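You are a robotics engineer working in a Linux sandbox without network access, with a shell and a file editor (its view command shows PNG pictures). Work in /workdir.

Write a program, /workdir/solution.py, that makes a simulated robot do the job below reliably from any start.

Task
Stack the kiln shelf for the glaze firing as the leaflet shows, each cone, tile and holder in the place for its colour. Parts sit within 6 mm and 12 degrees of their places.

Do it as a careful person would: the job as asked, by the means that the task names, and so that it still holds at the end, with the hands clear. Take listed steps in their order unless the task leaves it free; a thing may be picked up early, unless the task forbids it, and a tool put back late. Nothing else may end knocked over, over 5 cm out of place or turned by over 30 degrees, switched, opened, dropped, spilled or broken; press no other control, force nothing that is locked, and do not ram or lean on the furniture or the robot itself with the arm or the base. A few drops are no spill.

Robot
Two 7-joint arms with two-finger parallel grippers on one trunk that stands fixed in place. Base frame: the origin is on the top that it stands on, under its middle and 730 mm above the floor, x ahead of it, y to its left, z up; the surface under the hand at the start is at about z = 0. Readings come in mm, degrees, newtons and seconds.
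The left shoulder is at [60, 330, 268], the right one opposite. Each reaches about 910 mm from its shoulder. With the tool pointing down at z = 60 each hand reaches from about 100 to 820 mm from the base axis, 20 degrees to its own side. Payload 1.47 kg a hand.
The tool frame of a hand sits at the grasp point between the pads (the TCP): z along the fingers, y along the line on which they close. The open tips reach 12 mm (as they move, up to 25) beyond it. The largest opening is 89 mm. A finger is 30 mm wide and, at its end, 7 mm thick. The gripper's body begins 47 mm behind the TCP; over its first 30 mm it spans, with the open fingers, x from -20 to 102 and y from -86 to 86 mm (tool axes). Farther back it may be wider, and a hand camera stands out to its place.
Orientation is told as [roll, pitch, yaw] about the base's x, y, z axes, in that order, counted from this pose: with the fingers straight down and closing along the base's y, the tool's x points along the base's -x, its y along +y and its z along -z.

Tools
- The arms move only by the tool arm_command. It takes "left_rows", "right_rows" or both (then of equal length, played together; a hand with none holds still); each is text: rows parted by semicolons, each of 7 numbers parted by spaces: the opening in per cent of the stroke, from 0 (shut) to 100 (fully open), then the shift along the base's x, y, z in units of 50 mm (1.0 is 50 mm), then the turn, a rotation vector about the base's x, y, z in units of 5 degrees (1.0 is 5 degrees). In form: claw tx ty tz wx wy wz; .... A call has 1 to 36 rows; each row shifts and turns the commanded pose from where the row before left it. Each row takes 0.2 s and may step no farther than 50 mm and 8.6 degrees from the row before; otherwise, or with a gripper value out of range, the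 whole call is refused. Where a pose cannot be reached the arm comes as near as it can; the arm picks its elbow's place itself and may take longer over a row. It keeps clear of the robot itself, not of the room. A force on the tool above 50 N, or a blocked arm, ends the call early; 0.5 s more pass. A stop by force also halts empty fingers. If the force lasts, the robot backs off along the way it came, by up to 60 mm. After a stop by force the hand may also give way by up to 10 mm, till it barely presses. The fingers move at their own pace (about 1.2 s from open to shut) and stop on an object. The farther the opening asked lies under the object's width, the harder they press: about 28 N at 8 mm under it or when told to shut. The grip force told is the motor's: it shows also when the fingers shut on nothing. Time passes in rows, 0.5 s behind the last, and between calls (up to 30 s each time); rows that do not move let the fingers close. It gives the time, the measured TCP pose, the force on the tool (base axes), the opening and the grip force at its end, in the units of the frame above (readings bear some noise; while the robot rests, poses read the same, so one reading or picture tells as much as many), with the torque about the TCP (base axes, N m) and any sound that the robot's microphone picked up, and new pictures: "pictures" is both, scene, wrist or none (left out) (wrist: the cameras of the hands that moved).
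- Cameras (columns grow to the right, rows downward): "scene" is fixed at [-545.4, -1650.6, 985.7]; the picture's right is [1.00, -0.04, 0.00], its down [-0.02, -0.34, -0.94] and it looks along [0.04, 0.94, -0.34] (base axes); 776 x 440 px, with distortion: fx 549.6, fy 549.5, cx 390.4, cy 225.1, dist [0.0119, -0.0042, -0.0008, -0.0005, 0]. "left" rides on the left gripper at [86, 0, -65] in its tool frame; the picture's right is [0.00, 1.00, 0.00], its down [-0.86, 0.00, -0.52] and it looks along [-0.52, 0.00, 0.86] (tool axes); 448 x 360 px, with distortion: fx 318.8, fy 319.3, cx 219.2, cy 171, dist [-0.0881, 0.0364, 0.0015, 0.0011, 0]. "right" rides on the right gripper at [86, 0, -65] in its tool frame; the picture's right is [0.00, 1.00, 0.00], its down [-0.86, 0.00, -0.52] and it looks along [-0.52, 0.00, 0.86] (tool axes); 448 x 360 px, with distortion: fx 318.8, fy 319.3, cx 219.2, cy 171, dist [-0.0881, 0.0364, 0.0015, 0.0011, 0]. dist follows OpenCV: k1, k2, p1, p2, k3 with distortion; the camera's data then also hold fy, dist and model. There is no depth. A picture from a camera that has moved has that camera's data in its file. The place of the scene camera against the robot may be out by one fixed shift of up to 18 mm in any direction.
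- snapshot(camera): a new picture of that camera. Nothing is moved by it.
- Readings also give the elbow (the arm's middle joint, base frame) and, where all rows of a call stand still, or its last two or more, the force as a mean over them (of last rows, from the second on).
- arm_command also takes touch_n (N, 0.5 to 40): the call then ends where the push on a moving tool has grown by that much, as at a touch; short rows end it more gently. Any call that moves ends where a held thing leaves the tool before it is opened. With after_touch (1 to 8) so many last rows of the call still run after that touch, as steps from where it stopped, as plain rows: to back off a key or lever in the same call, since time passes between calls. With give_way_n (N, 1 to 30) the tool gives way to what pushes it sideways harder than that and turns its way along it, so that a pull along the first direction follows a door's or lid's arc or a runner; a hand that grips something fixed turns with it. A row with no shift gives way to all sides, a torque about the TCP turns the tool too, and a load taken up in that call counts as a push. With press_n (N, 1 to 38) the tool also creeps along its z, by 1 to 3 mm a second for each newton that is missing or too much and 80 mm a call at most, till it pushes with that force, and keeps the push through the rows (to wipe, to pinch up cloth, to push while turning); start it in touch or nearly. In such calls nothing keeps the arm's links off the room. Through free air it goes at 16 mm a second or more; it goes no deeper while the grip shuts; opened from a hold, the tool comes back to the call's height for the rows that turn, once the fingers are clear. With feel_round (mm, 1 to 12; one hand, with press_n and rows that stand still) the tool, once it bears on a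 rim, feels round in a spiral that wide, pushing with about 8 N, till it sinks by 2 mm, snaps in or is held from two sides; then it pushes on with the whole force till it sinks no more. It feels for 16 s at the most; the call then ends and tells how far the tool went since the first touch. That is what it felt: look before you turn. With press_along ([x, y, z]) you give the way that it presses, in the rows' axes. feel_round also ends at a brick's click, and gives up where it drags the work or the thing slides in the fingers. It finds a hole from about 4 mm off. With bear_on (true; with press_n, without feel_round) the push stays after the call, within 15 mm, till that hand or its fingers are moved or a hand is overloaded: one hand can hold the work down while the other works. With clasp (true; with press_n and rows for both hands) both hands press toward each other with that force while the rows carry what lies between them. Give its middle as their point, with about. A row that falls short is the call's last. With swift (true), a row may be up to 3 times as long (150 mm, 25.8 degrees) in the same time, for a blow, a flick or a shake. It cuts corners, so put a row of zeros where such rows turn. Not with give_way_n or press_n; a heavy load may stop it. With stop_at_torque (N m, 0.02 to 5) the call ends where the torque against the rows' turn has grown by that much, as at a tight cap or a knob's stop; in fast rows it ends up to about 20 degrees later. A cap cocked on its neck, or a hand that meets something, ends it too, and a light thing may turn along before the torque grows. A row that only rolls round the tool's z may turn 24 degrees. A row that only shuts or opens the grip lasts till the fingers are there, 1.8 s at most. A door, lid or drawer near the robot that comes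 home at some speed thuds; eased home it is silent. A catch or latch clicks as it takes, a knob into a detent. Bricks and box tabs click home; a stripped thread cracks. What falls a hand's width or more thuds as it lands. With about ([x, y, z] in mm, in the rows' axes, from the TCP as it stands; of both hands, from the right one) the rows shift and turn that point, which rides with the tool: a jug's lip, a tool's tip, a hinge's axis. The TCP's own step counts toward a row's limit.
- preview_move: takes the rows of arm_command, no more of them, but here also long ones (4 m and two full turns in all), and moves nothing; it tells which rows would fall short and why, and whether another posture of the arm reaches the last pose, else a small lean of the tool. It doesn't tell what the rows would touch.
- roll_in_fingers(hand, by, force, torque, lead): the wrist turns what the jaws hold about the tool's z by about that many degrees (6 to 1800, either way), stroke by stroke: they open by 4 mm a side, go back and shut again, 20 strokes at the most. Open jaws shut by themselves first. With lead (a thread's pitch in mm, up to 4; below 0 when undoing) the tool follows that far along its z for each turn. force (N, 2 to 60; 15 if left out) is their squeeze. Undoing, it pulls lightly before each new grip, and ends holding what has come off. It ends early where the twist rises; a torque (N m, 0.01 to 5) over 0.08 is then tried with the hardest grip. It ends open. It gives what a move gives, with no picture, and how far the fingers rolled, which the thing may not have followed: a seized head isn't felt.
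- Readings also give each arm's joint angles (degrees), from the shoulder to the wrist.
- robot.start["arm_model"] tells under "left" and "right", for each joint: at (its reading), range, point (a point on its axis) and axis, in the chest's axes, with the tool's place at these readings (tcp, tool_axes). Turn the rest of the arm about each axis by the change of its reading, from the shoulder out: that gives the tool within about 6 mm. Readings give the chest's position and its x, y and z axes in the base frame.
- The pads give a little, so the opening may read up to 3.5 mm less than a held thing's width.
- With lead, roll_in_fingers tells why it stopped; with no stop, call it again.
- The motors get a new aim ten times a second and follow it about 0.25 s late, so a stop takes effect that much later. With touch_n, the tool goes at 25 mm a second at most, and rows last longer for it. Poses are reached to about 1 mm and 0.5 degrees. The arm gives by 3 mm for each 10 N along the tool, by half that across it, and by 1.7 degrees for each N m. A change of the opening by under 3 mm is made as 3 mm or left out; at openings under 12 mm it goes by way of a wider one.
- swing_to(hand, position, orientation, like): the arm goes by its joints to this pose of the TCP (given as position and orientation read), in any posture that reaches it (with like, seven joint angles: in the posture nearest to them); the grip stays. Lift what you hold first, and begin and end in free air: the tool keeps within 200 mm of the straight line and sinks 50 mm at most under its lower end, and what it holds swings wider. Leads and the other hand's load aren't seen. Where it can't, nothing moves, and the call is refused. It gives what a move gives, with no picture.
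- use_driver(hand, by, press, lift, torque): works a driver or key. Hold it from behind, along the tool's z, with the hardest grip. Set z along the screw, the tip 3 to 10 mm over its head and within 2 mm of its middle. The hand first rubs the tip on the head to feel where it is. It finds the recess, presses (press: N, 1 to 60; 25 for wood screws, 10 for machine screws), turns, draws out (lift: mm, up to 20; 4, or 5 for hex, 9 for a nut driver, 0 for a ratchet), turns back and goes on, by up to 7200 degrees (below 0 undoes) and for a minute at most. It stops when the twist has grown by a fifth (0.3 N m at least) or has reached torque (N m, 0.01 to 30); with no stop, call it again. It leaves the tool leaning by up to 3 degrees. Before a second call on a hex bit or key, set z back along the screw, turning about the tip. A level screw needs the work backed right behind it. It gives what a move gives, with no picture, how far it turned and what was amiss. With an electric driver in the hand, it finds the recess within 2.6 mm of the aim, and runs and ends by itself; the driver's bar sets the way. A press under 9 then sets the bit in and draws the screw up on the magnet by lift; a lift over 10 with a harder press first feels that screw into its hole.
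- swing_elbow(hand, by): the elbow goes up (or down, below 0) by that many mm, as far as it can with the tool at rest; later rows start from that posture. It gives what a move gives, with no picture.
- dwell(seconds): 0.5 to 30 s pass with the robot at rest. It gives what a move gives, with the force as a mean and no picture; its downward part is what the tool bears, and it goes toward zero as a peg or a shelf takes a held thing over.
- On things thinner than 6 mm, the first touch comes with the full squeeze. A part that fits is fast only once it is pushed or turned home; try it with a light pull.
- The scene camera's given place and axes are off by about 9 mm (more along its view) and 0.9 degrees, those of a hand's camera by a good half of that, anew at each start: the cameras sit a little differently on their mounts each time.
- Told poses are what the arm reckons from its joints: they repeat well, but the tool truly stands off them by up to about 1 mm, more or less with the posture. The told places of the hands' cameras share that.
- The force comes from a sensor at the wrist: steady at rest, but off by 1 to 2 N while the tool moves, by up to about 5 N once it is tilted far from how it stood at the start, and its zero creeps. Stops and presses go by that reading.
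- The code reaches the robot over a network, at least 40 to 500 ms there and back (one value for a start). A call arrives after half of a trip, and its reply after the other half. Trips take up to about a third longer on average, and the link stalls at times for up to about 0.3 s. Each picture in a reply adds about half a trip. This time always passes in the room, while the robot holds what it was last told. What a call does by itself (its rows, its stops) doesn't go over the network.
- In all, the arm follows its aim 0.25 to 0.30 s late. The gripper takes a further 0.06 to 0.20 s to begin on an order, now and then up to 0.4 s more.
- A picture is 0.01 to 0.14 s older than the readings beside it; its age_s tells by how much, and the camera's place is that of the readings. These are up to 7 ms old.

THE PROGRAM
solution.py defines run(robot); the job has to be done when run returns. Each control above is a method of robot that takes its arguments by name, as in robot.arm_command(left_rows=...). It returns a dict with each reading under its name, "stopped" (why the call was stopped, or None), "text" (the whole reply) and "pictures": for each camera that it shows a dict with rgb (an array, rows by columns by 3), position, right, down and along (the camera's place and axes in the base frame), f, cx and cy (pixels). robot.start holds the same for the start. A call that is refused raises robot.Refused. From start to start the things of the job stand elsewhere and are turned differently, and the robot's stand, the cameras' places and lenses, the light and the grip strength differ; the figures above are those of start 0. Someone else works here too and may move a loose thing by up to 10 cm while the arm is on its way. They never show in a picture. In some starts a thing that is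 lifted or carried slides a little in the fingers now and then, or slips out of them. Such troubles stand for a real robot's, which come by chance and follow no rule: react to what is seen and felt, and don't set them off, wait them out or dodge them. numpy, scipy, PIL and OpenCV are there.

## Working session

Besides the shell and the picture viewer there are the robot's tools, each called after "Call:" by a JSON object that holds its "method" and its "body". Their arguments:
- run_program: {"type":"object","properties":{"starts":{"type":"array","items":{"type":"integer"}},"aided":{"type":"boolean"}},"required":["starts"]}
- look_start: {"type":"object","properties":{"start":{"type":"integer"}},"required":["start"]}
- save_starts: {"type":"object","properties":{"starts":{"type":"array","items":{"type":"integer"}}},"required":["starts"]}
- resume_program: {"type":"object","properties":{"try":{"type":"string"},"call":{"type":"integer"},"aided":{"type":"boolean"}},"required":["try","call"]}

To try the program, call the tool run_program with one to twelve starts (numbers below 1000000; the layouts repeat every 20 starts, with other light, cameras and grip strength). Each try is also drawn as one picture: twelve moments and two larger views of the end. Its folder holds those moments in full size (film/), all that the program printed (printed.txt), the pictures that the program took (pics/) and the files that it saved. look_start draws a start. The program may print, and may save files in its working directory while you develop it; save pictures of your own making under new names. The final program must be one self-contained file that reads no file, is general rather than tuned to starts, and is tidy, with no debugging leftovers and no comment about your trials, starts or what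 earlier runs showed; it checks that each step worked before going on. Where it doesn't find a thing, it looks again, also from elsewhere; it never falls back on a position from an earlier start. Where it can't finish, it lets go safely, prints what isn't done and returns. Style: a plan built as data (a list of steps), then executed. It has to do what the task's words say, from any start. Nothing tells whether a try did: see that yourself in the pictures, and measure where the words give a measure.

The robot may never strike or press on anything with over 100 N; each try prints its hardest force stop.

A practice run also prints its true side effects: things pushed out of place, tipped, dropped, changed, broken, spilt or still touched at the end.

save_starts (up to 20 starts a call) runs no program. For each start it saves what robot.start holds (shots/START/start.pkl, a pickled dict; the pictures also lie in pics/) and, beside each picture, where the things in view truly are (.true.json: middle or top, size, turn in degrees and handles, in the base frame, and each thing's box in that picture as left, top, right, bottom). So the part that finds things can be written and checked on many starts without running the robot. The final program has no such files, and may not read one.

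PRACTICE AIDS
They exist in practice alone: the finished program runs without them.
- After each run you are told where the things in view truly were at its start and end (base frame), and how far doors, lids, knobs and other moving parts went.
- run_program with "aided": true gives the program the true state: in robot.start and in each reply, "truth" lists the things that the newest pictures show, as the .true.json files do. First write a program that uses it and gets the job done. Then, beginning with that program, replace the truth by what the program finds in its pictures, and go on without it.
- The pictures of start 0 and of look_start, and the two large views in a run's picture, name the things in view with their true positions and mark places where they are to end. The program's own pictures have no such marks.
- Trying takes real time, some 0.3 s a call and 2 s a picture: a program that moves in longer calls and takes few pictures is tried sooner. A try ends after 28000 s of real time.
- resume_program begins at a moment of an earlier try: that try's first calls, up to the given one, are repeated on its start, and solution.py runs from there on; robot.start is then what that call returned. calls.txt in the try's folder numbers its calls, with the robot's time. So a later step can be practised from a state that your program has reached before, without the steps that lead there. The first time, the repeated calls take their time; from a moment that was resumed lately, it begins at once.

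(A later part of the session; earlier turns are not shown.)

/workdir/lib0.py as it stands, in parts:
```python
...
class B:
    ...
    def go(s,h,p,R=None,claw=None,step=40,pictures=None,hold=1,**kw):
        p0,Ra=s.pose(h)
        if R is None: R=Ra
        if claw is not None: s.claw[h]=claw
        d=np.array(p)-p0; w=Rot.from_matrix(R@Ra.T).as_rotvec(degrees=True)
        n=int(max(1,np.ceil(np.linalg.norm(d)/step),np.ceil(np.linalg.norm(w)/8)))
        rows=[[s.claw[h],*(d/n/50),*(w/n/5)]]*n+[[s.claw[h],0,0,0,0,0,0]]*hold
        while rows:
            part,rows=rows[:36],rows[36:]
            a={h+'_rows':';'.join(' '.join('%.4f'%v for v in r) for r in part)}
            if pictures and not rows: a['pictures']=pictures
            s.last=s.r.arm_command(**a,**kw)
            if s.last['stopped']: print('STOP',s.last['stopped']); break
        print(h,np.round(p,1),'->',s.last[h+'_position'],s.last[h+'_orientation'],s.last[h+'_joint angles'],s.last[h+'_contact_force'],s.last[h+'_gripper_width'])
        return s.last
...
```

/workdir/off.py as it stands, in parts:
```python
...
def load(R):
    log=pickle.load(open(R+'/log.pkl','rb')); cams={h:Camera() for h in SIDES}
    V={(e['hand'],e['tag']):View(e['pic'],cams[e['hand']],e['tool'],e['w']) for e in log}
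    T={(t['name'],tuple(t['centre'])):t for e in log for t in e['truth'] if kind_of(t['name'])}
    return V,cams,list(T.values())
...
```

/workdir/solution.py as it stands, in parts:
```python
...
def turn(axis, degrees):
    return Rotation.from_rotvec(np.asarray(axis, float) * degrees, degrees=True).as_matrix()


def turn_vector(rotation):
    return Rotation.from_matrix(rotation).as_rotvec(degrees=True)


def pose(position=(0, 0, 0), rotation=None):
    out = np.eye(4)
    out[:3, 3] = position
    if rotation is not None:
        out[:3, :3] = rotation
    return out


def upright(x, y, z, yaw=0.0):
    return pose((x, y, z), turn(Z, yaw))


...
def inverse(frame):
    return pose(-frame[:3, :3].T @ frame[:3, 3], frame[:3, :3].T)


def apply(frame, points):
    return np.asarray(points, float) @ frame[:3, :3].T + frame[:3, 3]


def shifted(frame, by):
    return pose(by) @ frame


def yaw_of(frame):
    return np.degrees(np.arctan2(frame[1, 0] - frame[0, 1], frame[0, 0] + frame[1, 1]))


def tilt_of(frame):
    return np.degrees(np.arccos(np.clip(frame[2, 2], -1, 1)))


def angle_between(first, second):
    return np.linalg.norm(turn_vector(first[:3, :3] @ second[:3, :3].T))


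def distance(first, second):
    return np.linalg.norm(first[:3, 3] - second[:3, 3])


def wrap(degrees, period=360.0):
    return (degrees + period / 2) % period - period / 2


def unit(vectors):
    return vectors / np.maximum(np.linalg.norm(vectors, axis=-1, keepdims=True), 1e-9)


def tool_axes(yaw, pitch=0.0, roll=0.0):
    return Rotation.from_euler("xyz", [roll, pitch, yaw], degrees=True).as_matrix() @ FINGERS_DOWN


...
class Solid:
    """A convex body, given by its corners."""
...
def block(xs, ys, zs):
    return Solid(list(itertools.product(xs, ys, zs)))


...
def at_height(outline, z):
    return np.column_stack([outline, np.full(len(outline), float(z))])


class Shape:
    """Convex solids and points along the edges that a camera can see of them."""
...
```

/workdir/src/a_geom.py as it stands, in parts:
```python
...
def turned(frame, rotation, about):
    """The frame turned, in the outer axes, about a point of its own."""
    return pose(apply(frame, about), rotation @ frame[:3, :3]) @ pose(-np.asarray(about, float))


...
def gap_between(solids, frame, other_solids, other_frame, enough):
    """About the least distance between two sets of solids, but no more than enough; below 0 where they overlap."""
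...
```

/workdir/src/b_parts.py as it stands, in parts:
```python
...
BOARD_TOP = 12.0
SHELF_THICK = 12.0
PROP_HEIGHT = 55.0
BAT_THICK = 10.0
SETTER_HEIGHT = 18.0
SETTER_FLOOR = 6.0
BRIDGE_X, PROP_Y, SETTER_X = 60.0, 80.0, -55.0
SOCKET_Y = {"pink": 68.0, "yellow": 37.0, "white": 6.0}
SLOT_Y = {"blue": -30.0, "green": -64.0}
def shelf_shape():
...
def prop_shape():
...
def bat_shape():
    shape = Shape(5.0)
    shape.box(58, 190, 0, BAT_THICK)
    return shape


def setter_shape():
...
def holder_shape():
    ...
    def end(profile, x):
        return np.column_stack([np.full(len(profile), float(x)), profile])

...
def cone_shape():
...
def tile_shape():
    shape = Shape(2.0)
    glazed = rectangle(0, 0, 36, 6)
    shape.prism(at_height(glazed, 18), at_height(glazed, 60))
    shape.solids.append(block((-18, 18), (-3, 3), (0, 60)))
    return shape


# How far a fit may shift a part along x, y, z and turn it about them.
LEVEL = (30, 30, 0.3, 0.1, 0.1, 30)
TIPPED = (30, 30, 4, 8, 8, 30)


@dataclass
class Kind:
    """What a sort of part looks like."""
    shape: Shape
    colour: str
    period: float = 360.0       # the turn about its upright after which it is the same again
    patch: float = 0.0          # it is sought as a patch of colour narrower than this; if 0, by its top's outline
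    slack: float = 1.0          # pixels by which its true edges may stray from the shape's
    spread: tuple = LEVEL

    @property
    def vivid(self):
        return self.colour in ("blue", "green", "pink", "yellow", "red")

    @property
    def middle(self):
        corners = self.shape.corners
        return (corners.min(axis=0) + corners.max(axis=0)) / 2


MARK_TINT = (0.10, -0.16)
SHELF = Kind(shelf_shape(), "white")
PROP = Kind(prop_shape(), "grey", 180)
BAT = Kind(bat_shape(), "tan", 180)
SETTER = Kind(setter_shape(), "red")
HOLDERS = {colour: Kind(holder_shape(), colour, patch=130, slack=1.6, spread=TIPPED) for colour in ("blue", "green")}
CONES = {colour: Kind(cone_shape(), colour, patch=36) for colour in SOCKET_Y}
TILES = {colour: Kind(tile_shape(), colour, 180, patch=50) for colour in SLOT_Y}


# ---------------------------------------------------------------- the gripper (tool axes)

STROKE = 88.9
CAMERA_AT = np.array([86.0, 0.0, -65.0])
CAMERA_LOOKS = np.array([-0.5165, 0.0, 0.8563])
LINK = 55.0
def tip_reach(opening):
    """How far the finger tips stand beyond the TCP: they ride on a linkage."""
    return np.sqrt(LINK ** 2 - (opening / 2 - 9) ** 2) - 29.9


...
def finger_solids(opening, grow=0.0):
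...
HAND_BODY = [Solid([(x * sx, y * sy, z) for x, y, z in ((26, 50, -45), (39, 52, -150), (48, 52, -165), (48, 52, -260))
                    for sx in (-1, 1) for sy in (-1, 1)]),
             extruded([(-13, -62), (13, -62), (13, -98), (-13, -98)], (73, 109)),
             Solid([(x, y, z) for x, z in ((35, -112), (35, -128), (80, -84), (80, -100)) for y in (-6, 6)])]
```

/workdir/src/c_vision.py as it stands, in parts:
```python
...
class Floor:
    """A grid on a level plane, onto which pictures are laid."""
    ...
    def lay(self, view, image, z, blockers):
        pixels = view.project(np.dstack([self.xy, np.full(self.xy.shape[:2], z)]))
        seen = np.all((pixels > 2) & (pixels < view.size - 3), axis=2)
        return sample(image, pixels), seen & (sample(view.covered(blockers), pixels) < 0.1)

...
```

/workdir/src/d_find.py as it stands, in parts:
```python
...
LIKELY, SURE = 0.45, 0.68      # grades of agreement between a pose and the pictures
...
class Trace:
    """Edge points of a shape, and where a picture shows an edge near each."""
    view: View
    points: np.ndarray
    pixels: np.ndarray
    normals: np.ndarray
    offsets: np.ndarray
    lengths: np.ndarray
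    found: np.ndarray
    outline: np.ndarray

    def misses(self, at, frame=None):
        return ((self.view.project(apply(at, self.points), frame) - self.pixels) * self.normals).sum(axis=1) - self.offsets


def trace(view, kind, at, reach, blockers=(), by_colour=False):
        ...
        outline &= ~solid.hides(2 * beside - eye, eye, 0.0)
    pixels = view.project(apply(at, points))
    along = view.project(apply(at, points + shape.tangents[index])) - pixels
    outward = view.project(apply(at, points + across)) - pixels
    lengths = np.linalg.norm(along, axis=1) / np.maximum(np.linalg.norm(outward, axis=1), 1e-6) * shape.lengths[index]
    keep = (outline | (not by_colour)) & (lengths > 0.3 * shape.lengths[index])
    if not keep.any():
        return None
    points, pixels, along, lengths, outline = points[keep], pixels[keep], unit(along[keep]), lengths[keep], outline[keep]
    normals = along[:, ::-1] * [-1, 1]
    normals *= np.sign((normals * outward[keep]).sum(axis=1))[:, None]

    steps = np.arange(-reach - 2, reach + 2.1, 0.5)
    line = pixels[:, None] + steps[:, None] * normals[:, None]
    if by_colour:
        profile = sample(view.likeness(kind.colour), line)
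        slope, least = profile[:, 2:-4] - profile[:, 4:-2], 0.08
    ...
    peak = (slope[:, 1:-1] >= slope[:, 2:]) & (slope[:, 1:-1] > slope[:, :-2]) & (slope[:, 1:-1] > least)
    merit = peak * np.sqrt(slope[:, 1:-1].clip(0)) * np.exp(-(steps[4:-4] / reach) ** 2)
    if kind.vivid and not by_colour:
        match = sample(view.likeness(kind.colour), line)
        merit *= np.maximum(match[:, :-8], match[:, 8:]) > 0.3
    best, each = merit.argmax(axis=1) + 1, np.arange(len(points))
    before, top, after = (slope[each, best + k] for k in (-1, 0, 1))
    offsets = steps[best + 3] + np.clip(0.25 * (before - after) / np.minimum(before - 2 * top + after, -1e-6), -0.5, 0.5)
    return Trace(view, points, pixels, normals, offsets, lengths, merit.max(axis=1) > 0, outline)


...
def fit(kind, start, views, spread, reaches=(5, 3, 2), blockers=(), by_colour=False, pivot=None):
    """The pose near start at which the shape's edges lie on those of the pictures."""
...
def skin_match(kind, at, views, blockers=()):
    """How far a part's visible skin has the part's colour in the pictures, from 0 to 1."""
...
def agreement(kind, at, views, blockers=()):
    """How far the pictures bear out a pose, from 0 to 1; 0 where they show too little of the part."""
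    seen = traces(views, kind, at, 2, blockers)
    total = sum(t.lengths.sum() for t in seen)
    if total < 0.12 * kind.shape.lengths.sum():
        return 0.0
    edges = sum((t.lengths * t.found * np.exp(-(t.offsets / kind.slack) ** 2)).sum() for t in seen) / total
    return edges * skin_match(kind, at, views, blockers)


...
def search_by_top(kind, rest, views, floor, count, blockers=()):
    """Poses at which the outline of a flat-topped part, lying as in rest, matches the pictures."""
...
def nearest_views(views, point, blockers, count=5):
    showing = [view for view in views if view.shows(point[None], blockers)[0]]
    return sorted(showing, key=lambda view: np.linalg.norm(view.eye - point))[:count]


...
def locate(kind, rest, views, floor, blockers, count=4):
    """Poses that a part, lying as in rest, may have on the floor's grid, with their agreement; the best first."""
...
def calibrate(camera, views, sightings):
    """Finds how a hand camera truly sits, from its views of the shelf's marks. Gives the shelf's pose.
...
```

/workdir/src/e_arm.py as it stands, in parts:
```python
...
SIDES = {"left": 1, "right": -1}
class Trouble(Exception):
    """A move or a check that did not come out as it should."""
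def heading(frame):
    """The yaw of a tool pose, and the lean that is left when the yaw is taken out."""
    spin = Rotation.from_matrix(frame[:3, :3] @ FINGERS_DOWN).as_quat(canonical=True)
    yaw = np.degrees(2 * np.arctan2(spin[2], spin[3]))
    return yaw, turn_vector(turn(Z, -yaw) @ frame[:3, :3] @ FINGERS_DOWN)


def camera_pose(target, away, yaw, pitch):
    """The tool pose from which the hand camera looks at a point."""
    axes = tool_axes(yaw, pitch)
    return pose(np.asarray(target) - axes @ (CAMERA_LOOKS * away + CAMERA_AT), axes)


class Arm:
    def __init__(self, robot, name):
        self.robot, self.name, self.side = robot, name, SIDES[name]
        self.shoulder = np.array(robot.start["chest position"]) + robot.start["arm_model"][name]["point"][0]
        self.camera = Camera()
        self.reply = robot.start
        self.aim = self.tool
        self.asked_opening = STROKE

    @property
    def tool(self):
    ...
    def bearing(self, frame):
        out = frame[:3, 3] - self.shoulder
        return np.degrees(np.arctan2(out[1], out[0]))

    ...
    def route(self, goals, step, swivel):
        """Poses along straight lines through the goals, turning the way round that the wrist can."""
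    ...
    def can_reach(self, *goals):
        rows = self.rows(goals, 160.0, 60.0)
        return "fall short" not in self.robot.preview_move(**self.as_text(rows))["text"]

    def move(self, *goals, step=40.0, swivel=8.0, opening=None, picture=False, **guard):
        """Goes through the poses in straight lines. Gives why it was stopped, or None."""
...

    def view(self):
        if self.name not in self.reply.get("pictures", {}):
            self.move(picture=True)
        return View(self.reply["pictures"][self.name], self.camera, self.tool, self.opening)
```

```bash
cd /workdir && python - <<'EOF'
s=open('src/b_parts.py').read()
i=s.index('# How far a fit may');j=s.index('# ---------------------------------------------------------------- the gripper')
s=s[:i]+'''# How far a fit may shift a part along x, y, z and turn it about them.
LEVEL = (30, 30, 0.01, 0.01, 0.01, 30)
TIPPED = (30, 30, 4, 8, 8, 30)


@dataclass(eq=False)
class Hold:
    """Where the jaws can take a part, in its own axes."""
    across: np.ndarray
    width: float
    pinch: tuple                # the middle of what the pads cover
    depth: float                # how far the tips go past that
    cost: float = 0.0


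@dataclass(eq=False)
class Kind:
    """What a sort of part looks like, and how it is taken."""
    name: str
    shape: Shape
    colour: str
    holds: tuple = ()
    period: float = 360.0       # the turn about its upright after which it is the same again
    alike: float = 180.0        # the turn after which it looks much the same
    patch: float = 0.0          # it is sought as a patch of colour narrower than this; if 0, by its top's outline
    slack: float = 1.0          # pixels by which its true edges may stray from the shape's
    spread: tuple = LEVEL

    @property
    def vivid(self):
        return self.colour in ("blue", "green", "pink", "yellow", "red")

    @functools.cached_property
    def middle(self):
        corners = self.shape.corners
        return (corners.min(axis=0) + corners.max(axis=0)) / 2

    @functools.cached_property
    def radius(self):
        return np.linalg.norm(self.shape.corners - self.middle, axis=1).max()


SHELF = Kind("shelf", shelf_shape(), "white")
PROP = Kind("prop", prop_shape(), "grey", period=180,
            holds=(Hold(X, 56, (0, 0, 37), 16), Hold(Y, 24, (20, 0, 37), 16, 6), Hold(Y, 24, (-20, 0, 37), 16, 6)))
BAT = Kind("bat", bat_shape(), "tan", period=180,
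           holds=tuple(Hold(X, 58, (0, y, 5), 9, abs(y) / 2) for y in (0, -15, 15)))
SETTER = Kind("setter", setter_shape(), "red",
              holds=tuple(Hold(X, 45, (0, y, 10), 7.5, abs(y) / 2) for y in (0, -15, 15)))
HOLDERS = {colour: Kind(f"{colour} holder", holder_shape(), colour, patch=130, slack=1.6, spread=TIPPED,
                        holds=(Hold(X, 60, (0, 5, 14), 11.5), Hold(Y, 73, (0, 0, 14), 10, 8)))
           for colour in ("blue", "green")}
CONES = {colour: Kind(f"{colour} cone", cone_shape(), colour, alike=90, patch=36,
                      holds=(Hold(X, 15, (0, 0, 19), 5), Hold(Y, 15, (0, 0, 19), 5, 1)))
         for colour in SOCKET_Y}
TILES = {colour: Kind(f"{colour} tile", tile_shape(), colour, period=180, patch=50,
                      holds=(Hold(Y, 6, (0, 0, 48), 12), Hold(X, 36, (0, 0, 48), 12, 6)))
         for colour in SLOT_Y}


'''+s[j:]
open('src/b_parts.py','w').write(s)
s=open('src/c_vision.py').read()
s=s.replace('''0.06)}

''','''0.06)}
MARK_TINT = (0.10, -0.16)

''',1)
open('src/c_vision.py','w').write(s)
s=open('src/d_find.py').read()
s=s.replace('''    found: np.ndarray
    outline: np.ndarray
''','''    found: np.ndarray
    ways: np.ndarray            # the axis of the shape along which each edge mainly runs
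''').replace("merit.max(axis=1) > 0, outline)","merit.max(axis=1) > 0,\n                 np.abs(shape.tangents[index[keep]]).argmax(axis=1))")
s=s.replace("points, pixels, along, lengths, outline = points[keep], pixels[keep], unit(along[keep]), lengths[keep], outline[keep]","points, pixels, along, lengths = points[keep], pixels[keep], unit(along[keep]), lengths[keep]")
s=s.replace('''    total = sum(t.lengths.sum() for t in seen)
    if total < 0.12 * kind.shape.lengths.sum():
        return 0.0
    edges = sum((t.lengths * t.found * np.exp(-(t.offsets / kind.slack) ** 2)).sum() for t in seen) / total
    return edges * skin_match(kind, at, views, blockers)
''','''    shown = sum((np.bincount(t.ways, t.lengths, 3) for t in seen), np.zeros(3))
    if shown.sum() < 0.12 * kind.shape.lengths.sum():
        return 0.0
    met = sum(np.bincount(t.ways, t.lengths * t.found * np.exp(-(t.offsets / kind.slack) ** 2), 3) for t in seen)
    edges = met.sum() / shown.sum()
    weakest = ((met + 10 * edges) / (shown + 10))[:2].min()
    return min(edges, weakest + 0.2) * skin_match(kind, at, views, blockers)
''')
open('src/d_find.py','w').write(s)
s=open('src/e_arm.py').read()
s=s.replace('''    def view(self):''','''    def go(self, *goals, **how):
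        stopped = self.move(*goals, **how)
        if stopped:
            raise Trouble(f"the {self.name} arm was stopped: {stopped}")
        if goals and (distance(goals[-1], self.tool) > 5 or angle_between(goals[-1], self.tool) > 4):
            raise Trouble(f"the {self.name} arm fell short")

    def view(self):''')
s=s.replace('''        self.asked_opening = STROKE
''','''        self.asked_opening = STROKE
        self.load, self.load_at = None, None
''',1)
open('src/e_arm.py','w').write(s)
EOF
cat > src/f_world.py <<'EOF'


# ---------------------------------------------------------------- what stands where

RUNNER_TOP = 22.0
PLAYS = (10.0, 7.0, 4.0)        # gaps between the pads and a part, before it is taken and after it is let go


@dataclass(eq=False)
class Thing:
    kind: Kind
    pose: np.ndarray = None     # None while it is in a hand, or not found
    halo: float = 2.0           # the room that a hand leaves it

    @property
    def shape(self):
        return self.kind.shape

    @property
    def middle(self):
        return apply(self.pose, self.kind.middle)


def fixture(name, frame, halo, *solids):
    shape = Shape(1.0)
    shape.solids.extend(solids)
    return Thing(Kind(name, shape, ""), frame, halo)


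class World:
    def __init__(self, shelf, shoulders):
        self.shelf = Thing(SHELF, shelf, 1.0)
        self.parts = [Thing(kind) for kind in (*HOLDERS.values(), SETTER, BAT, PROP, PROP, *TILES.values(), *CONES.values())]
        ring = 62 * np.array([(np.cos(angle), np.sin(angle)) for angle in np.arange(12) * np.pi / 6])
        column = Solid(np.vstack([at_height(ring, 0), at_height(ring, 330)]))
        leaflet = Solid([(x, y, z) for x, z in ((178, -12), (372, 253), (372, -12)) for y in (20, 485)])
        self.fixtures = [self.shelf,
                         fixture("table", pose(), 1.0, block((-500, 1200), (-1200, 1200), (-40, 0))),
                         fixture("board", shelf, 1.0, block((-160, 160), (-320, 320), (-BOARD_TOP, 0))),
                         fixture("leaflet", shelf, 10.0, leaflet),
                         *(fixture("column", pose((x, y, 0)), 5.0, column) for x, y, _ in shoulders)]

    def add_racks(self):
        """The racks stay where the tiles first stood, and the runners where the bat first lay."""
        for part in self.standing():
            if part.kind in TILES.values():
                self.fixtures.append(fixture("rack", part.pose, 1.0, block((-25, 25), (-10, 10), (0, 8))))
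            if part.kind is BAT and part.pose[2, 3] > BOARD_TOP + 5:
                self.fixtures.append(fixture("runners", part.pose, 1.0,
                                             *(block((-33, 33), (y - 10, y + 10), (-10, 0)) for y in (-55, 55))))

    def all(self, kind):
        return [part for part in self.parts if part.kind is kind]

    def standing(self, *but):
        return [part for part in self.parts if part.pose is not None and part not in but]

    def clearance(self, solids, frame, but=(), enough=6.0):
        for thing in self.fixtures + self.standing(*but):
            enough = gap_between(solids, frame, thing.shape.solids, thing.pose, enough + thing.halo) - thing.halo
        return enough

    def levels(self, kind):
        """The heights at which a loose part may stand, the likeliest first."""
        return (RUNNER_TOP,) * (kind is BAT) + (BOARD_TOP, 0.0, BOARD_TOP + SHELF_THICK)


# ---------------------------------------------------------------- choosing a grip


@functools.lru_cache(maxsize=None)
def hand_solids(opening):
    return finger_solids(opening) + HAND_BODY


@dataclass(eq=False)
class Grip:
    """A way to take a part and bring it to a goal."""
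    part: Thing
    hold: Hold
    frame: np.ndarray           # the tool in the part's axes
    spin: float                 # which of a symmetric part's turns it is set down in
    arm: Arm
    taking: float               # the opening before it is taken
    leaving: float              # the opening after it is let go
    cost: float


def way_up(tool):
    """The direction nearest to straight up that runs along the pads."""
    return unit(Z - tool[2, 1] * tool[:3, 1])


def widest_play(world, part, tool, width):
    """The widest gap with which the hand can come down to a pose and shut there, and the room that is left."""
    room = world.clearance(hand_solids(width), tool, [part])
    for play in PLAYS if room >= 0 else ():
        opening = min(STROKE, width + 2 * play)
        if all(world.clearance(hand_solids(opening), shifted(tool, height * way_up(tool)), [part], 1.0) >= 0
               for height in (0, 12, 30, 60)):
            return opening
    return None


def strain(arm, tool):
    """A cost for poses near the wrist's stops, far out, or close to the arm's own column."""
    out = np.linalg.norm(tool[:2, 3] - arm.shoulder[:2])
    return max(0.0, abs(arm.winding(tool) - 180) - 125) / 6 + max(0.0, out - 480) / 60 + max(0.0, 220 - out) / 20


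def grips(world, arms, part, goal):
    """All grips that are clear of the other things both where the part is and at its goal."""
    for hold, side, lean, spin in itertools.product(part.kind.holds, (1, -1), (0, -12, 12, -24, 24),
                                                    np.arange(0, 360, part.kind.period)):
        along = turn(hold.across, lean) @ -Z
        axes = np.column_stack([np.cross(side * hold.across, along), side * hold.across, along])
        for back in np.arange(0, hold.depth, 2.0):
            frame = pose(hold.pinch + (hold.depth - back - tip_reach(hold.width)) * along, axes)
            ends = part.pose @ frame, goal @ upright(0, 0, 0, spin) @ frame
            taking = widest_play(world, part, ends[0], hold.width)
            leaving = taking and widest_play(world, part, ends[1], hold.width)
            if leaving:
                cost = hold.cost + abs(lean) / 4 + back / 2 + (2 * PLAYS[0] + hold.width - taking) / 4
                for arm in arms:
                    if all(abs(arm.winding(end) - 180) < 158 for end in ends):
                        yield Grip(part, hold, frame, spin, arm, taking, leaving, cost + sum(strain(arm, end) for end in ends))
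                break
EOF
cat > src/g_work.py <<'EOF'


# ---------------------------------------------------------------- looking and carrying

LOOSE = (20, 20, 20, 2, 2, 20)
SHELF_LOOKS = ((20, 15, 280), (90, 5, 270), (160, 20, 270), (225, 0, 270))      # yaw to the hand's side, pitch, distance
SIDE_LOOKS = ((0, 240, 180, 15, 370), (0, 240, 90, 25, 370), (30, 250, 50, 5, 350))     # x and y from the shelf first


class Worker:
    def __init__(self, robot):
        self.arms = [Arm(robot, name) for name in SIDES]
        self.world = None

    # ---- getting about

    def park(self, arm):
        rest = pose((280, 470 * arm.side, 330), tool_axes(arm.side * 120))
        if distance(arm.tool, rest) > 20:
            arm.go(*self.way(arm, rest))

    def way(self, arm, goal):
        """Up, across and down to a pose, high enough to clear all that is known."""
        start = arm.aim
        bodies = [(hand_solids(round(arm.opening)), pose())]
        if arm.load:
            bodies.append((arm.load.shape.solids, arm.load_at))
        for height in np.arange(max(start[2, 3], goal[2, 3], 0 if arm.load else 150), 420, 12):
            way = [shifted(end, (height - end[2, 3]) * Z) for end in (start, goal)]
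            across = arm.route(way, 25, 12)[len(arm.route(way[:1], 25, 12)):]
            if not self.world or all(self.world.clearance(solids, tool @ at, enough=16) >= 15 for tool in across for solids, at in bodies):
                return way + [goal]
        raise Trouble("no clear way")

    def travel(self, arm, goal, **how):
        for other in self.arms:
            if other is not arm:
                self.park(other)
        arm.go(*self.way(arm, goal), **how)

    def look_from(self, arm, tool):
        self.travel(arm, tool, opening=STROKE, picture=True)
        return arm.view()

    # ---- finding things

    def shelf_in(self, view, floor):
        fits = [fit(SHELF, at, [view], LOOSE, (6, 4, 2, 2)) for at in search_by_top(SHELF, pose(BOARD_TOP * Z), [view], floor, 2)]
        return max((at for at in fits if agreement(SHELF, at, [view]) > SURE),
                   key=lambda at: agreement(SHELF, at, [view]), default=None)

    def survey(self):
        """Finds the shelf, learns how the cameras sit, and finds the parts."""
        left, right = self.arms
        for arm, y in ((left, 0), (right, 0), (left, 200), (right, -200)):
            view = self.look_from(arm, camera_pose((330, y, 24), 470, 90 * arm.side, 25))
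            rough = self.shelf_in(view, Floor((100, -450), (650, 450), 3.0))
            if rough is not None:
                break
        else:
            raise Trouble("the shelf is not to be seen")
        middle, views, shelves = np.r_[rough[:2, 3], BOARD_TOP + SHELF_THICK], [], []
        for arm in self.arms:
            own = [self.look_from(arm, camera_pose(middle, away, yaw * arm.side, pitch)) for yaw, pitch, away in SHELF_LOOKS]
            sightings = [(view, self.shelf_in(view, Floor(middle - 140, middle + 140, 2.5))) for view in own]
            sightings = [(view, at) for view, at in sightings if at is not None]
            if len(sightings) < 2:
                raise Trouble(f"the {arm.name} camera does not show the shelf's marks")
            own += [self.look_from(arm, camera_pose(middle + (x, y * arm.side, 0), away, yaw * arm.side, pitch))
                    for x, y, yaw, pitch, away in SIDE_LOOKS]
            shelves.append(calibrate(arm.camera, own, sightings))
            views += own
        x, y = np.mean([shelf[:2, 3] for shelf in shelves], axis=0)
        self.world = World(upright(x, y, BOARD_TOP, np.mean([yaw_of(shelf) for shelf in shelves])),
                           [arm.shoulder for arm in self.arms])
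        for part in self.world.parts:
            self.search(part, views, Floor(middle - (260, 420, 0), middle + (260, 420, 0), 2.5))
        self.world.add_racks()

    def search(self, part, views, floor):
        """Sets the part's pose from these views; to None where they do not show it."""
        kind, others, results = part.kind, self.world.standing(part), []
        for level in self.world.levels(kind):
            results += [(score, at) for score, at in locate(kind, pose(level * Z), views, floor, others)
                        if all(np.linalg.norm(apply(at, kind.middle) - other.middle) > 12 for other in others)]
            if any(score > SURE for score, _ in results):
                break
        score, at = max(results, key=lambda result: result[0], default=(0, None))
        part.pose = at if score > LIKELY else None
        if part.pose is not None and kind.spread is TIPPED and tilt_of(at) < 7:
            level = min(self.world.levels(kind), key=lambda z: abs(z - at[2, 3]))
            at = upright(*at[:2, 3], level, yaw_of(at))
            part.pose = fit(kind, at, nearest_views(views, apply(at, kind.middle), others), LEVEL, (3, 2), others)

    def views_of(self, point, away, count, turn_by=0):
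        """Views of a point from several sides, by whichever hand gets there."""
        views = []
        for arm in sorted(self.arms, key=lambda arm: strain(arm, pose(point, tool_axes(arm.side * 120))) - arm.side * point[1] / 200):
            for winding in np.array((180, 100, 260, 50, 300)) + turn_by:
                tool = camera_pose(point, away, arm.bearing(pose(point)) + arm.side * winding, 8)
                if len(views) < count and abs(arm.winding(tool) - 180) < 150 and arm.can_reach(tool):
                    views.append(self.look_from(arm, tool))
        return views

    def find(self, part, near=None):
        """Looks for a part round a point, and then all over the table."""
        if near is not None:
            near = np.r_[near[:2], 30]
            self.search(part, self.views_of(near, 340, 3), Floor(near - 170, near + 170, 2.0))
        if near is None or part.pose is None:
            middle = self.world.shelf.middle
            views = [view for y in (260, 0, -260) for view in self.views_of(middle + y * Y, 400, 3, 25)]
            self.search(part, views, Floor(middle - (300, 480, 0), middle + (300, 480, 0), 2.5))
        if part.pose is None:
            raise Trouble(f"the {part.kind.name} is not to be seen")

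    def confirm(self, part, views):
        """Whether the views show the part about where it is thought to be; if so, its pose is made exact."""
        others = self.world.standing(part)
        at = fit(part.kind, part.pose, views, LEVEL, (6, 4, 2, 2), others)
        if agreement(part.kind, at, views, others) < LIKELY:
            return False
        part.pose = at
        return True

    # ---- taking and setting down

    def choose_grip(self, parts, goal):
        options = [grip for part in parts for grip in grips(self.world, self.arms, part, goal)]
        for grip in sorted(options, key=lambda grip: grip.cost):
            ends = grip.part.pose @ grip.frame, goal @ upright(0, 0, 0, grip.spin) @ grip.frame
            if grip.arm.can_reach(*(shifted(end, height * Z) for end in ends for height in (90, 0, 90))):
                return grip
        raise Trouble(f"no way to take the {parts[0].kind.name} to its place")

    def take(self, grip):
        arm, part, width = grip.arm, grip.part, grip.hold.width
        tool = part.pose @ grip.frame
        view = self.look_from(arm, shifted(tool, (50 + part.kind.radius) * way_up(tool) + 0.3 * part.kind.radius * tool[:3, 0]))
        if not self.confirm(part, [view]):
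            self.find(part, part.middle)
            raise Trouble(f"the {part.kind.name} has moved")
        tool = part.pose @ grip.frame
        top = apply(part.pose, part.shape.corners)[:, 2].max()
        above = shifted(tool, (top - tool[2, 3] + tip_reach(grip.taking) + 12) * way_up(tool))
        arm.go(above, opening=grip.taking)
        stopped = arm.move(tool, step=5, touch_n=3, picture=True)
        was = part.pose
        if stopped or not self.confirm(part, [arm.view()]) or distance(was, part.pose) > 4 or angle_between(was, part.pose) > 8:
            arm.go(above)
            self.find(part, part.middle)
            raise Trouble(f"the {part.kind.name} was not between the fingers")
        arm.go(opening=max(0.0, width - 8))
        if not -4.5 < arm.opening - width < 2.0:
            arm.go(opening=grip.taking)
            arm.go(above)
            self.find(part, part.middle)
            raise Trouble(f"the jaws did not close on the {part.kind.name} as they should")
        arm.load, arm.load_at = part, squared(inverse(arm.tool) @ part.pose, grip.hold)
        part.pose = None
        arm.go(shifted(arm.aim, 16 * Z), step=4, picture=True)
        self.see_load(grip, arm.view())

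    def see_load(self, grip, view, spread=(3, 0.5, 0.02, 0.2, 3, 0.2)):
        """Finds how the part sits in the fingers."""
        arm, kind = grip.arm, grip.part.kind
        at = view.tool @ arm.load_at
        pivot = pose(apply(at, grip.hold.pinch), view.tool[:3, :3])
        at = fit(kind, at, [view], spread, (6, 4, 2, 2), pivot=pivot)
        arm.load_at = inverse(view.tool) @ at
        return agreement(kind, at, [view])

    def set_down(self, grip, goal):
        arm = grip.arm
        self.travel(arm, shifted(goal, 12 * Z) @ inverse(arm.load_at), step=30, swivel=6, picture=True)
        self.see_load(grip, arm.view())
        arm.go(shifted(goal, 5 * Z) @ inverse(arm.load_at), step=4, touch_n=3)
        if not arm.move(shifted(goal, -10 * Z) @ inverse(arm.load_at), step=1.2, touch_n=2.5, picture=True):
            raise Trouble("it did not touch down")
        self.let_go(grip)

    def insert(self, grip, step):
        arm, setter = grip.arm, self.world.all(SETTER)[0]

        def goal():
            return step.goal(self.world) @ upright(0, 0, 0, grip.spin)

        self.travel(arm, shifted(goal(), (step.sunk + 8) * Z) @ inverse(arm.load_at), step=30, swivel=6, picture=True)
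        for attempt in range(9):
            for _ in range(3):
                view = arm.view()
                self.see_load(grip, view)
                held = Thing(grip.part.kind, view.tool @ arm.load_at, 1.0)
                setter.pose = fit(SETTER, setter.pose, [view], (30, 30, 1, 0.01, 0.01, 30), (5, 3, 2, 2), self.world.standing(setter) + [held])
                aim = shifted(goal(), (step.sunk + 3) * Z)
                print("   off", (held.pose[:3, 3] - aim[:3, 3]).round(2), turn_vector(held.pose[:3, :3] @ aim[:3, :3].T).round(1), setter.pose[2, 3].round(2))
                if np.abs(held.pose[:2, 3] - aim[:2, 3]).max() < 0.45 and angle_between(held.pose, aim) < 1.0 and held.pose[2, 3] < aim[2, 3] + 2:
                    break
                arm.go(aim @ inverse(arm.load_at), step=3, picture=True)
            start = arm.aim
            stopped = arm.move(shifted(start, -(step.sunk + 12) * Z), step=1.2, touch_n=2.5, picture=True)
            short = (arm.tool @ arm.load_at)[2, 3] - goal()[2, 3]
            print("   short", round(short, 2), stopped, arm.reply[arm.name + "_contact_force"])
            if short < 3:
                return self.let_go(grip)
            arm.go(shifted(start, (np.random.uniform(-1, 1), np.random.uniform(-1, 1), 0)), step=3, picture=True)
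        raise Trouble("it does not go in")

    def let_go(self, grip):
        arm, part = grip.arm, grip.part
        at = arm.tool @ arm.load_at
        part.pose, arm.load = upright(*at[:3, 3], yaw_of(at)), None
        arm.go(opening=grip.leaving)
        top = apply(part.pose, part.shape.corners)[:, 2].max()
        arm.go(shifted(arm.aim, (top - arm.aim[2, 3] + tip_reach(grip.leaving) + 12) * way_up(arm.aim)), step=12)


def squared(part_in_tool, hold):
    """A part's pose in the tool's axes once the jaws have centred it and turned it square to them."""
    across = part_in_tool[:3, :3] @ hold.across
    square = Rotation.align_vectors([np.sign(across[1]) * Y], [across])[0].as_matrix()
    at = turned(part_in_tool, square, hold.pinch)
    return shifted(at, -apply(at, hold.pinch)[1] * Y)
EOF
cat > src/h_plan.py <<'EOF'


# ---------------------------------------------------------------- the leaflet's steps


@dataclass(eq=False)
class Step:
    """Bring a part of this kind to a place, given in the axes of the shelf or of the setter."""
    kind: Kind
    base: Kind
    place: tuple
    sunk: float = 0.0           # how deep it goes into a socket or slot

    def goal(self, world):
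        base = world.shelf if self.base is SHELF else world.all(self.base)[0]
        return base.pose @ pose(self.place)


BAT_UNDERSIDE = SHELF_THICK + PROP_HEIGHT
PLAN = [
    Step(PROP, SHELF, (BRIDGE_X, -PROP_Y, SHELF_THICK)),
    Step(PROP, SHELF, (BRIDGE_X, PROP_Y, SHELF_THICK)),
    Step(HOLDERS["blue"], SHELF, (BRIDGE_X, 0, SHELF_THICK)),
    Step(BAT, SHELF, (BRIDGE_X, 0, BAT_UNDERSIDE)),
    Step(HOLDERS["green"], SHELF, (BRIDGE_X, 0, BAT_UNDERSIDE + BAT_THICK)),
    Step(SETTER, SHELF, (SETTER_X, 0, SHELF_THICK)),
    *(Step(CONES[colour], SETTER, (0, SOCKET_Y[colour], SETTER_FLOOR), SETTER_HEIGHT - SETTER_FLOOR)
      for colour in ("yellow", "pink", "white")),
    *(Step(TILES[colour], SETTER, (0, SLOT_Y[colour], SETTER_FLOOR), SETTER_HEIGHT - SETTER_FLOOR)
      for colour in ("blue", "green")),
]


def run(robot):
    worker = Worker(robot)
    worker.survey()
    world, placed = worker.world, []
    for step in PLAN:
        for attempt in range(4):
            try:
                parts = [part for part in world.all(step.kind) if part not in placed]
                for part in parts:
                    if part.pose is None:
                        worker.find(part)
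                grip = worker.choose_grip(parts, step.goal(world))
                worker.take(grip)
                if step.sunk:
                    worker.insert(grip, step)
                else:
                    worker.set_down(grip, step.goal(world) @ upright(0, 0, 0, grip.spin))
                grip.part.pose[2, 3] = step.goal(world)[2, 3]
                tool = grip.arm.aim
                worker.confirm(grip.part, [worker.look_from(grip.arm, shifted(tool, 40 * Z + 20 * tool[:3, 0]))])
                placed.append(grip.part)
                break
            except Trouble as trouble:
                print(trouble)
                if any(arm.load for arm in worker.arms):
                    return
    for arm in worker.arms:
        worker.park(arm)
EOF
cat > dev_log.py <<'EOF'


# ================================================================ DEV ONLY
import pickle, time, traceback
np.set_printoptions(suppress=True, precision=2, linewidth=200)
_L = []; _T = {}; _out = []; _p = print
def print(*a): _out.append(f"[{len(_L)}] " + " ".join(str(x) for x in a))
class _Proxy:
    def __init__(s, r):
        s.r, s.start = r, r.start; s.Refused = r.Refused
    def __getattr__(s, n):
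        f = getattr(s.r, n)
        def g(**k):
            rep = f(**k)
            _L.append((n, k, dict(rep)))
            if rep.get('stopped') and 'touch' not in rep['stopped']: print('STOP', rep['stopped'])
            if 'sound' in rep.get('text', '').lower() or 'thud' in rep.get('text', ''): print('SOUND', [l for l in rep['text'].split('\n') if 'sound' in l.lower() or 'thud' in l])
            return rep
        return g
def _kind_of(n):
    for w, k in (('prop', PROP), ('bat', BAT), ('setter', SETTER), ('shelf', SHELF)):
        if w in n: return k
    for D, k in ((HOLDERS, 'holder'), (CONES, 'cone'), (TILES, 'tile')):
        if k in n: return ([v for c, v in D.items() if c in n] + [None])[0]
def _err(kind, at):
    T = next((r['truth'] for n, k, r in _L[::-1] if r.get('pictures') and 'truth' in r), [])
    T = [t for t in T if _kind_of(t['name']) is kind]
    if not T or at is None: return ''
    m = apply(at, kind.middle); t = min(T, key=lambda t: np.linalg.norm(m - t['centre']))
    return f"err {(m - t['centre']).round(1)} {wrap(yaw_of(at) - t['yaw'] - 90, kind.period):.1f} tilt {tilt_of(at):.1f}/{t['tilt']}"
def _wrap(cls, name, after):
    f = getattr(cls, name)
    def g(self, *a, **k):
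        r = f(self, *a, **k); after(self, r, *a, **k); return r
    setattr(cls, name, g)
def _ag(w, part, views): return round(agreement(part.kind, part.pose, nearest_views(views, part.middle, ()) or views, w.world.standing(part)), 2) if part.pose is not None else None
_wrap(Worker, 'search', lambda w, r, part, views, floor: print('search', part.kind.name, _ag(w, part, views), None if part.pose is None else (part.pose[:3, 3].round(1), round(yaw_of(part.pose)), round(tilt_of(part.pose)))))
_wrap(Worker, 'confirm', lambda w, r, part, views: print('  confirm', part.kind.name, r, _ag(w, part, views), _err(part.kind, part.pose)))
_wrap(Worker, 'choose_grip', lambda w, g, *a: print('GRIP', g.part.kind.name, g.arm.name, 'w', g.hold.width, 'yaw', round(heading(g.part.pose @ g.frame)[0]), 'lean', round(180 - tilt_of(g.frame)), 'z', g.frame[2, 3].round(1), 'open', g.taking, g.leaving, 'cost', round(g.cost, 1)))
_wrap(Worker, 'see_load', lambda w, r, g, v, *a, **k: print('  load', np.round(r, 2), 'w', g.arm.opening, (g.arm.load_at @ g.frame)[:3, 3].round(2), turn_vector((g.arm.load_at @ g.frame)[:3, :3]).round(1), _err(g.part.kind, v.tool @ g.arm.load_at)))
_run = run
def run(robot):
    t0 = time.process_time()
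    try: _run(_Proxy(robot))
    except Exception: print(traceback.format_exc())
    print('cpu', round(time.process_time() - t0), 'calls', len(_L))
    open('dev.txt', 'w').write("\n".join(_out) + "\n")
    pickle.dump((dict(robot.start), _L), open('log.pkl', 'wb'))
    _p("\n".join(_out[-2:]))
EOF
cat > mk.sh <<'EOF'
#!/bin/bash
cd /workdir; cat src/[a-h]_*.py > solution.py; [ "$1" = final ] || cat dev_log.py >> solution.py; python -c "exec(open('solution.py').read())"
EOF
chmod +x mk.sh; ./mk.sh
```

```text
(no output)
```

Call:
{"method": "run_program", "body": {"starts": [0], "aided": true}}

```text
start 0: the program ran to its end; ended at 389 s after 189 calls; force stops 0; side effects: load setter is still touched; picture: runs/010_start0/film.png
truly, at the start (base frame, mm): kiln prop middle [383.0, 340.0, 40.0], turned -96.0 degrees; kiln prop middle [380.0, 214.0, 40.0], turned -108.0 degrees; narrow kiln bat middle [463.0, 240.0, 27.0], turned -90.0 degrees; pink witness cone middle [238.0, -180.0, 45.0], turned -90.0 degrees; yellow witness cone middle [238.0, -240.0, 45.0], turned -90.0 degrees; white witness cone middle [238.0, -120.0, 45.0], turned -90.0 degrees; pale blue glaze tile middle [318.0, -215.0, 42.0], turned -90.0 degrees; unfired blue phone holder middle [418.0, -162.0, 32.0], turned 14.0 degrees; pale green glaze tile middle [318.0, -145.0, 42.0], turned -90.0 degrees; unfired green phone holder middle [504.0, -27.0, 32.0], turned 104.0 degrees; glaze load leaflet middle [628.0, 295.0, 133.0], turned -90.0 degrees; marked kiln shelf middle [353.0, 25.0, 18.0], turned -90.0 degrees; kiln load ware board middle [353.0, 25.0, 11.0], turned -90.0 degrees
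truly, at the end (base frame, mm): kiln prop middle [413.0, -55.0, 52.0], turned -90.0 degrees; narrow kiln bat middle [413.0, 21.0, 84.0], turned 90.0 degrees; test setter middle [212.0, 205.0, 21.0], turned -85.0 degrees; pink witness cone middle [238.0, -180.0, 45.0], turned -90.0 degrees; yellow witness cone middle [238.0, -240.0, 45.0], turned -90.0 degrees; white witness cone middle [238.0, -120.0, 45.0], turned -90.0 degrees; pale blue glaze tile middle [318.0, -215.0, 42.0], turned -90.0 degrees; unfired blue phone holder middle [418.0, -162.0, 32.0], turned 14.0 degrees; pale green glaze tile middle [318.0, -145.0, 42.0], turned -90.0 degrees; unfired green phone holder middle [504.0, -27.0, 32.0], turned 104.0 degrees; marked kiln shelf middle [353.0, 25.0, 18.0], turned -90.0 degrees; kiln load ware board middle [353.0, 25.0, 11.0], turned -90.0 degrees; stout former middle [428.0, -649.0, 21.0], turned -90.0 degrees; former rest middle [428.0, -670.0, 6.0], turned -90.0 degrees; black tray middle [238.0, -725.0, 15.0], turned -90.0 degrees; glaze load leaflet middle [628.0, 295.0, 133.0], turned -90.0 degrees
[189] the left arm was stopped: stopped in row 5 (left hand): the held thing left the tool; the commanded pose is now the measured one
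[189] cpu 24 calls 189
```

```bash
cd /workdir && cat runs/010_start0/dev.txt
```

```text
[17] search blue holder 0.84 (array([ 417.9, -162.6,   12. ]), 104, 0)
[17] search green holder 0.82 (array([503.5, -27.2,  12. ]), -166, 0)
[17] search setter 0.82 (array([211.3, 204.3,  12. ]), 4, 0)
[17] search bat 0.77 (array([462. , 239.3,  22. ]), 0, 0)
[17] search prop 0.83 (array([382. , 339.2,  12. ]), 174, 0)
[17] search prop 0.76 (array([379.1, 213.5,  12. ]), 162, 0)
[17] search blue tile 0.8 (array([ 317.5, -215.5,   12. ]), -180, 0)
[17] search green tile 0.77 (array([ 317.4, -145.7,   12. ]), -180, 0)
[17] search pink cone 0.77 (array([ 237.5, -180.7,   12. ]), 0, 0)
[17] search yellow cone 0.76 (array([ 237.5, -240.6,   12. ]), 1, 0)
[17] search white cone 0.76 (array([ 237.2, -120.6,   12. ]), -1, 0)
[18] GRIP prop left w 56 yaw 84 lean 0 z 42.7 open 76.0 76.0 cost 0.7
[20]   confirm prop True 0.8 err [-1.  -0.8 -0.5] 0.1 tilt 0.0/0
[22]   confirm prop True 0.79 err [-0.9  0.5 -0.5] 0.1 tilt 0.0/0
[24]   load 0.71 w 56.1 [ 0.37  1.03 -0.81] [-0. -0. -0.] err [-0.8 -0.1  0.3] 0.0 tilt 0.1/0
[25]   load 0.79 w 56.1 [ 0.4   0.91 -0.81] [-0.   0.1 -0. ] err [-0.9  0.4  0.4] 0.1 tilt 0.2/0
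[27] STOP stopped in row 7 (left hand): the force on the tool changed by as much as was asked; the commanded pose now lies on the row's line, as far along as the tool got
[30]   confirm prop True 0.82 err [-0.5 -1.  -0.5] 0.1 tilt 0.0/0
[31] GRIP prop left w 56 yaw 72 lean 0 z 42.7 open 76.0 76.0 cost 0.0
[32]   confirm prop True 0.79 err [-1.  -0.4 -0.5] 0.2 tilt 0.0/0
[34]   confirm prop True 0.77 err [-0.8  0.4 -0.5] 0.0 tilt 0.0/0
[36]   load 0.73 w 56.1 [-0.43  0.99  0.09] [0.1 0.1 0. ] err [-1.  -0.2  0.3] 0.2 tilt 0.0/0
[38]   load 0.24 w 56.1 [-2.02 -0.21  0.09] [0.1 0.5 0. ] err [-0.2 -1.6  0.2] -0.1 tilt 0.4/0
[40] STOP stopped in row 7 (left hand): the force on the tool changed by as much as was asked; the commanded pose now lies on the row's line, as far along as the tool got
[43]   confirm prop False 0.31 err [-0.1 -0.9 -0.5] -0.0 tilt 0.0/0
[44] GRIP blue holder left w 60 yaw -166 lean 0 z 23.4 open 80.0 80.0 cost 2.1
[45]   confirm blue holder True 0.73 err [-0.  -0.4  0.2] -0.9 tilt 0.0/0
[47]   confirm blue holder False 0.0 err [-0.  -0.4  0.2] -0.9 tilt 0.0/0
[59] search blue holder 0.83 (array([ 417.5, -162.3,   12. ]), 104, 0)
[59] the blue holder was not between the fingers
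[60] GRIP blue holder left w 60 yaw -166 lean 0 z 23.4 open 80.0 80.0 cost 2.1
[61]   confirm blue holder True 0.68 err [-0.3  0.4  0.1] -1.0 tilt 0.0/0
[63]   confirm blue holder False 0.0 err [-0.3  0.4  0.1] -1.0 tilt 0.0/0
[75] search blue holder 0.83 (array([ 417.5, -162.2,   12. ]), 103, 0)
[75] the blue holder was not between the fingers
[76] GRIP blue holder left w 60 yaw -167 lean 0 z 23.4 open 80.0 80.0 cost 2.1
[77]   confirm blue holder True 0.69 err [-0.2 -0.1  0.1] -1.0 tilt 0.0/0
[79]   confirm blue holder False 0.0 err [-0.2 -0.1  0.1] -1.0 tilt 0.0/0
[91] search blue holder 0.82 (array([ 417.5, -162.3,   12. ]), 103, 0)
[91] the blue holder was not between the fingers
[92] GRIP blue holder left w 60 yaw -167 lean 0 z 23.4 open 80.0 80.0 cost 2.1
[93]   confirm blue holder True 0.72 err [-0.2 -0.1  0.1] -1.1 tilt 0.0/0
[95]   confirm blue holder False 0.0 err [-0.2 -0.1  0.1] -1.1 tilt 0.0/0
[107] search blue holder 0.83 (array([ 417.6, -162.2,   12. ]), 104, 0)
[107] the blue holder was not between the fingers
[108] GRIP bat left w 58 yaw -90 lean 0 z 17.3 open 78.0 78.0 cost 0.0
[109]   confirm bat True 0.78 err [-1.  -0.5 -0. ] -0.0 tilt 0.0/0
[111]   confirm bat True 0.51 err [-0.5 -0.5 -0. ] -0.1 tilt 0.0/0
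[113]   load 0.58 w 58.1 [-1.36 -0.15 -0.12] [ 0.  -0.9 -0.2] err [-0.5 -1.5 -0.2] 0.2 tilt 0.8/0
[114]   load 0.68 w 58.1 [-2.33  1.03 -0.12] [ 0.  -0.9 -0.1] err [-0.9  2.5 -0.4] -0.0 tilt 0.2/1
[116] STOP stopped in row 6 (left hand): the force on the tool changed by as much as was asked; the commanded pose now lies on the row's line, as far along as the tool got
[119]   confirm bat True 0.67 err [-0.5  0.3 -0. ] -0.2 tilt 0.0/0
[120] GRIP green holder left w 73 yaw 14 lean 0 z 21.7 open 88.9 88.9 cost 10.9
[121]   confirm green holder True 0.8 err [-0.4  0.5  0.1] 0.2 tilt 0.0/0
[123]   confirm green holder False 0.0 err [-0.4  0.5  0.1] 0.2 tilt 0.0/0
[135] search green holder 0.8 (array([503. , -27.1,  12. ]), -166, 0)
[135] the green holder was not between the fingers
[136] GRIP green holder left w 73 yaw 14 lean 0 z 21.7 open 88.9 88.9 cost 10.9
[137]   confirm green holder True 0.81 err [-0.5  0.4  0.1] 0.3 tilt 0.0/0
[139]   confirm green holder False 0.0 err [-0.5  0.4  0.1] 0.3 tilt 0.0/0
[151] search green holder 0.8 (array([502.9, -27.3,  12. ]), -166, 0)
[151] the green holder was not between the fingers
[152] GRIP green holder left w 73 yaw 14 lean 0 z 21.7 open 88.9 88.9 cost 10.8
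[153]   confirm green holder True 0.81 err [-0.6  0.5  0.1] 0.3 tilt 0.0/0
[155]   confirm green holder False 0.0 err [-0.6  0.5  0.1] 0.3 tilt 0.0/0
[167] search green holder 0.81 (array([502.8, -27.3,  12. ]), -166, 0)
[167] the green holder was not between the fingers
[168] GRIP green holder left w 73 yaw 14 lean 0 z 21.7 open 88.9 88.9 cost 10.9
[169]   confirm green holder True 0.79 err [-0.6  0.2  0.1] 0.3 tilt 0.0/0
[171]   confirm green holder False 0.0 err [-0.6  0.2  0.1] 0.3 tilt 0.0/0
[183] search green holder 0.78 (array([502.7, -27.2,  12. ]), -166, 0)
[183] the green holder was not between the fingers
[184] GRIP setter left w 45 yaw 94 lean 0 z 25.9 open 65.0 65.0 cost 1.2
[185]   confirm setter True 0.92 err [-0.9 -0.6 -0. ] -0.2 tilt 0.0/0
[187]   confirm setter True 0.85 err [-0.8  0.1 -0. ] -0.2 tilt 0.0/0
[189] STOP stopped in row 5 (left hand): the held thing left the tool; the commanded pose is now the measured one
[189] the left arm was stopped: stopped in row 5 (left hand): the held thing left the tool; the commanded pose is now the measured one
[189] cpu 24 calls 189
```

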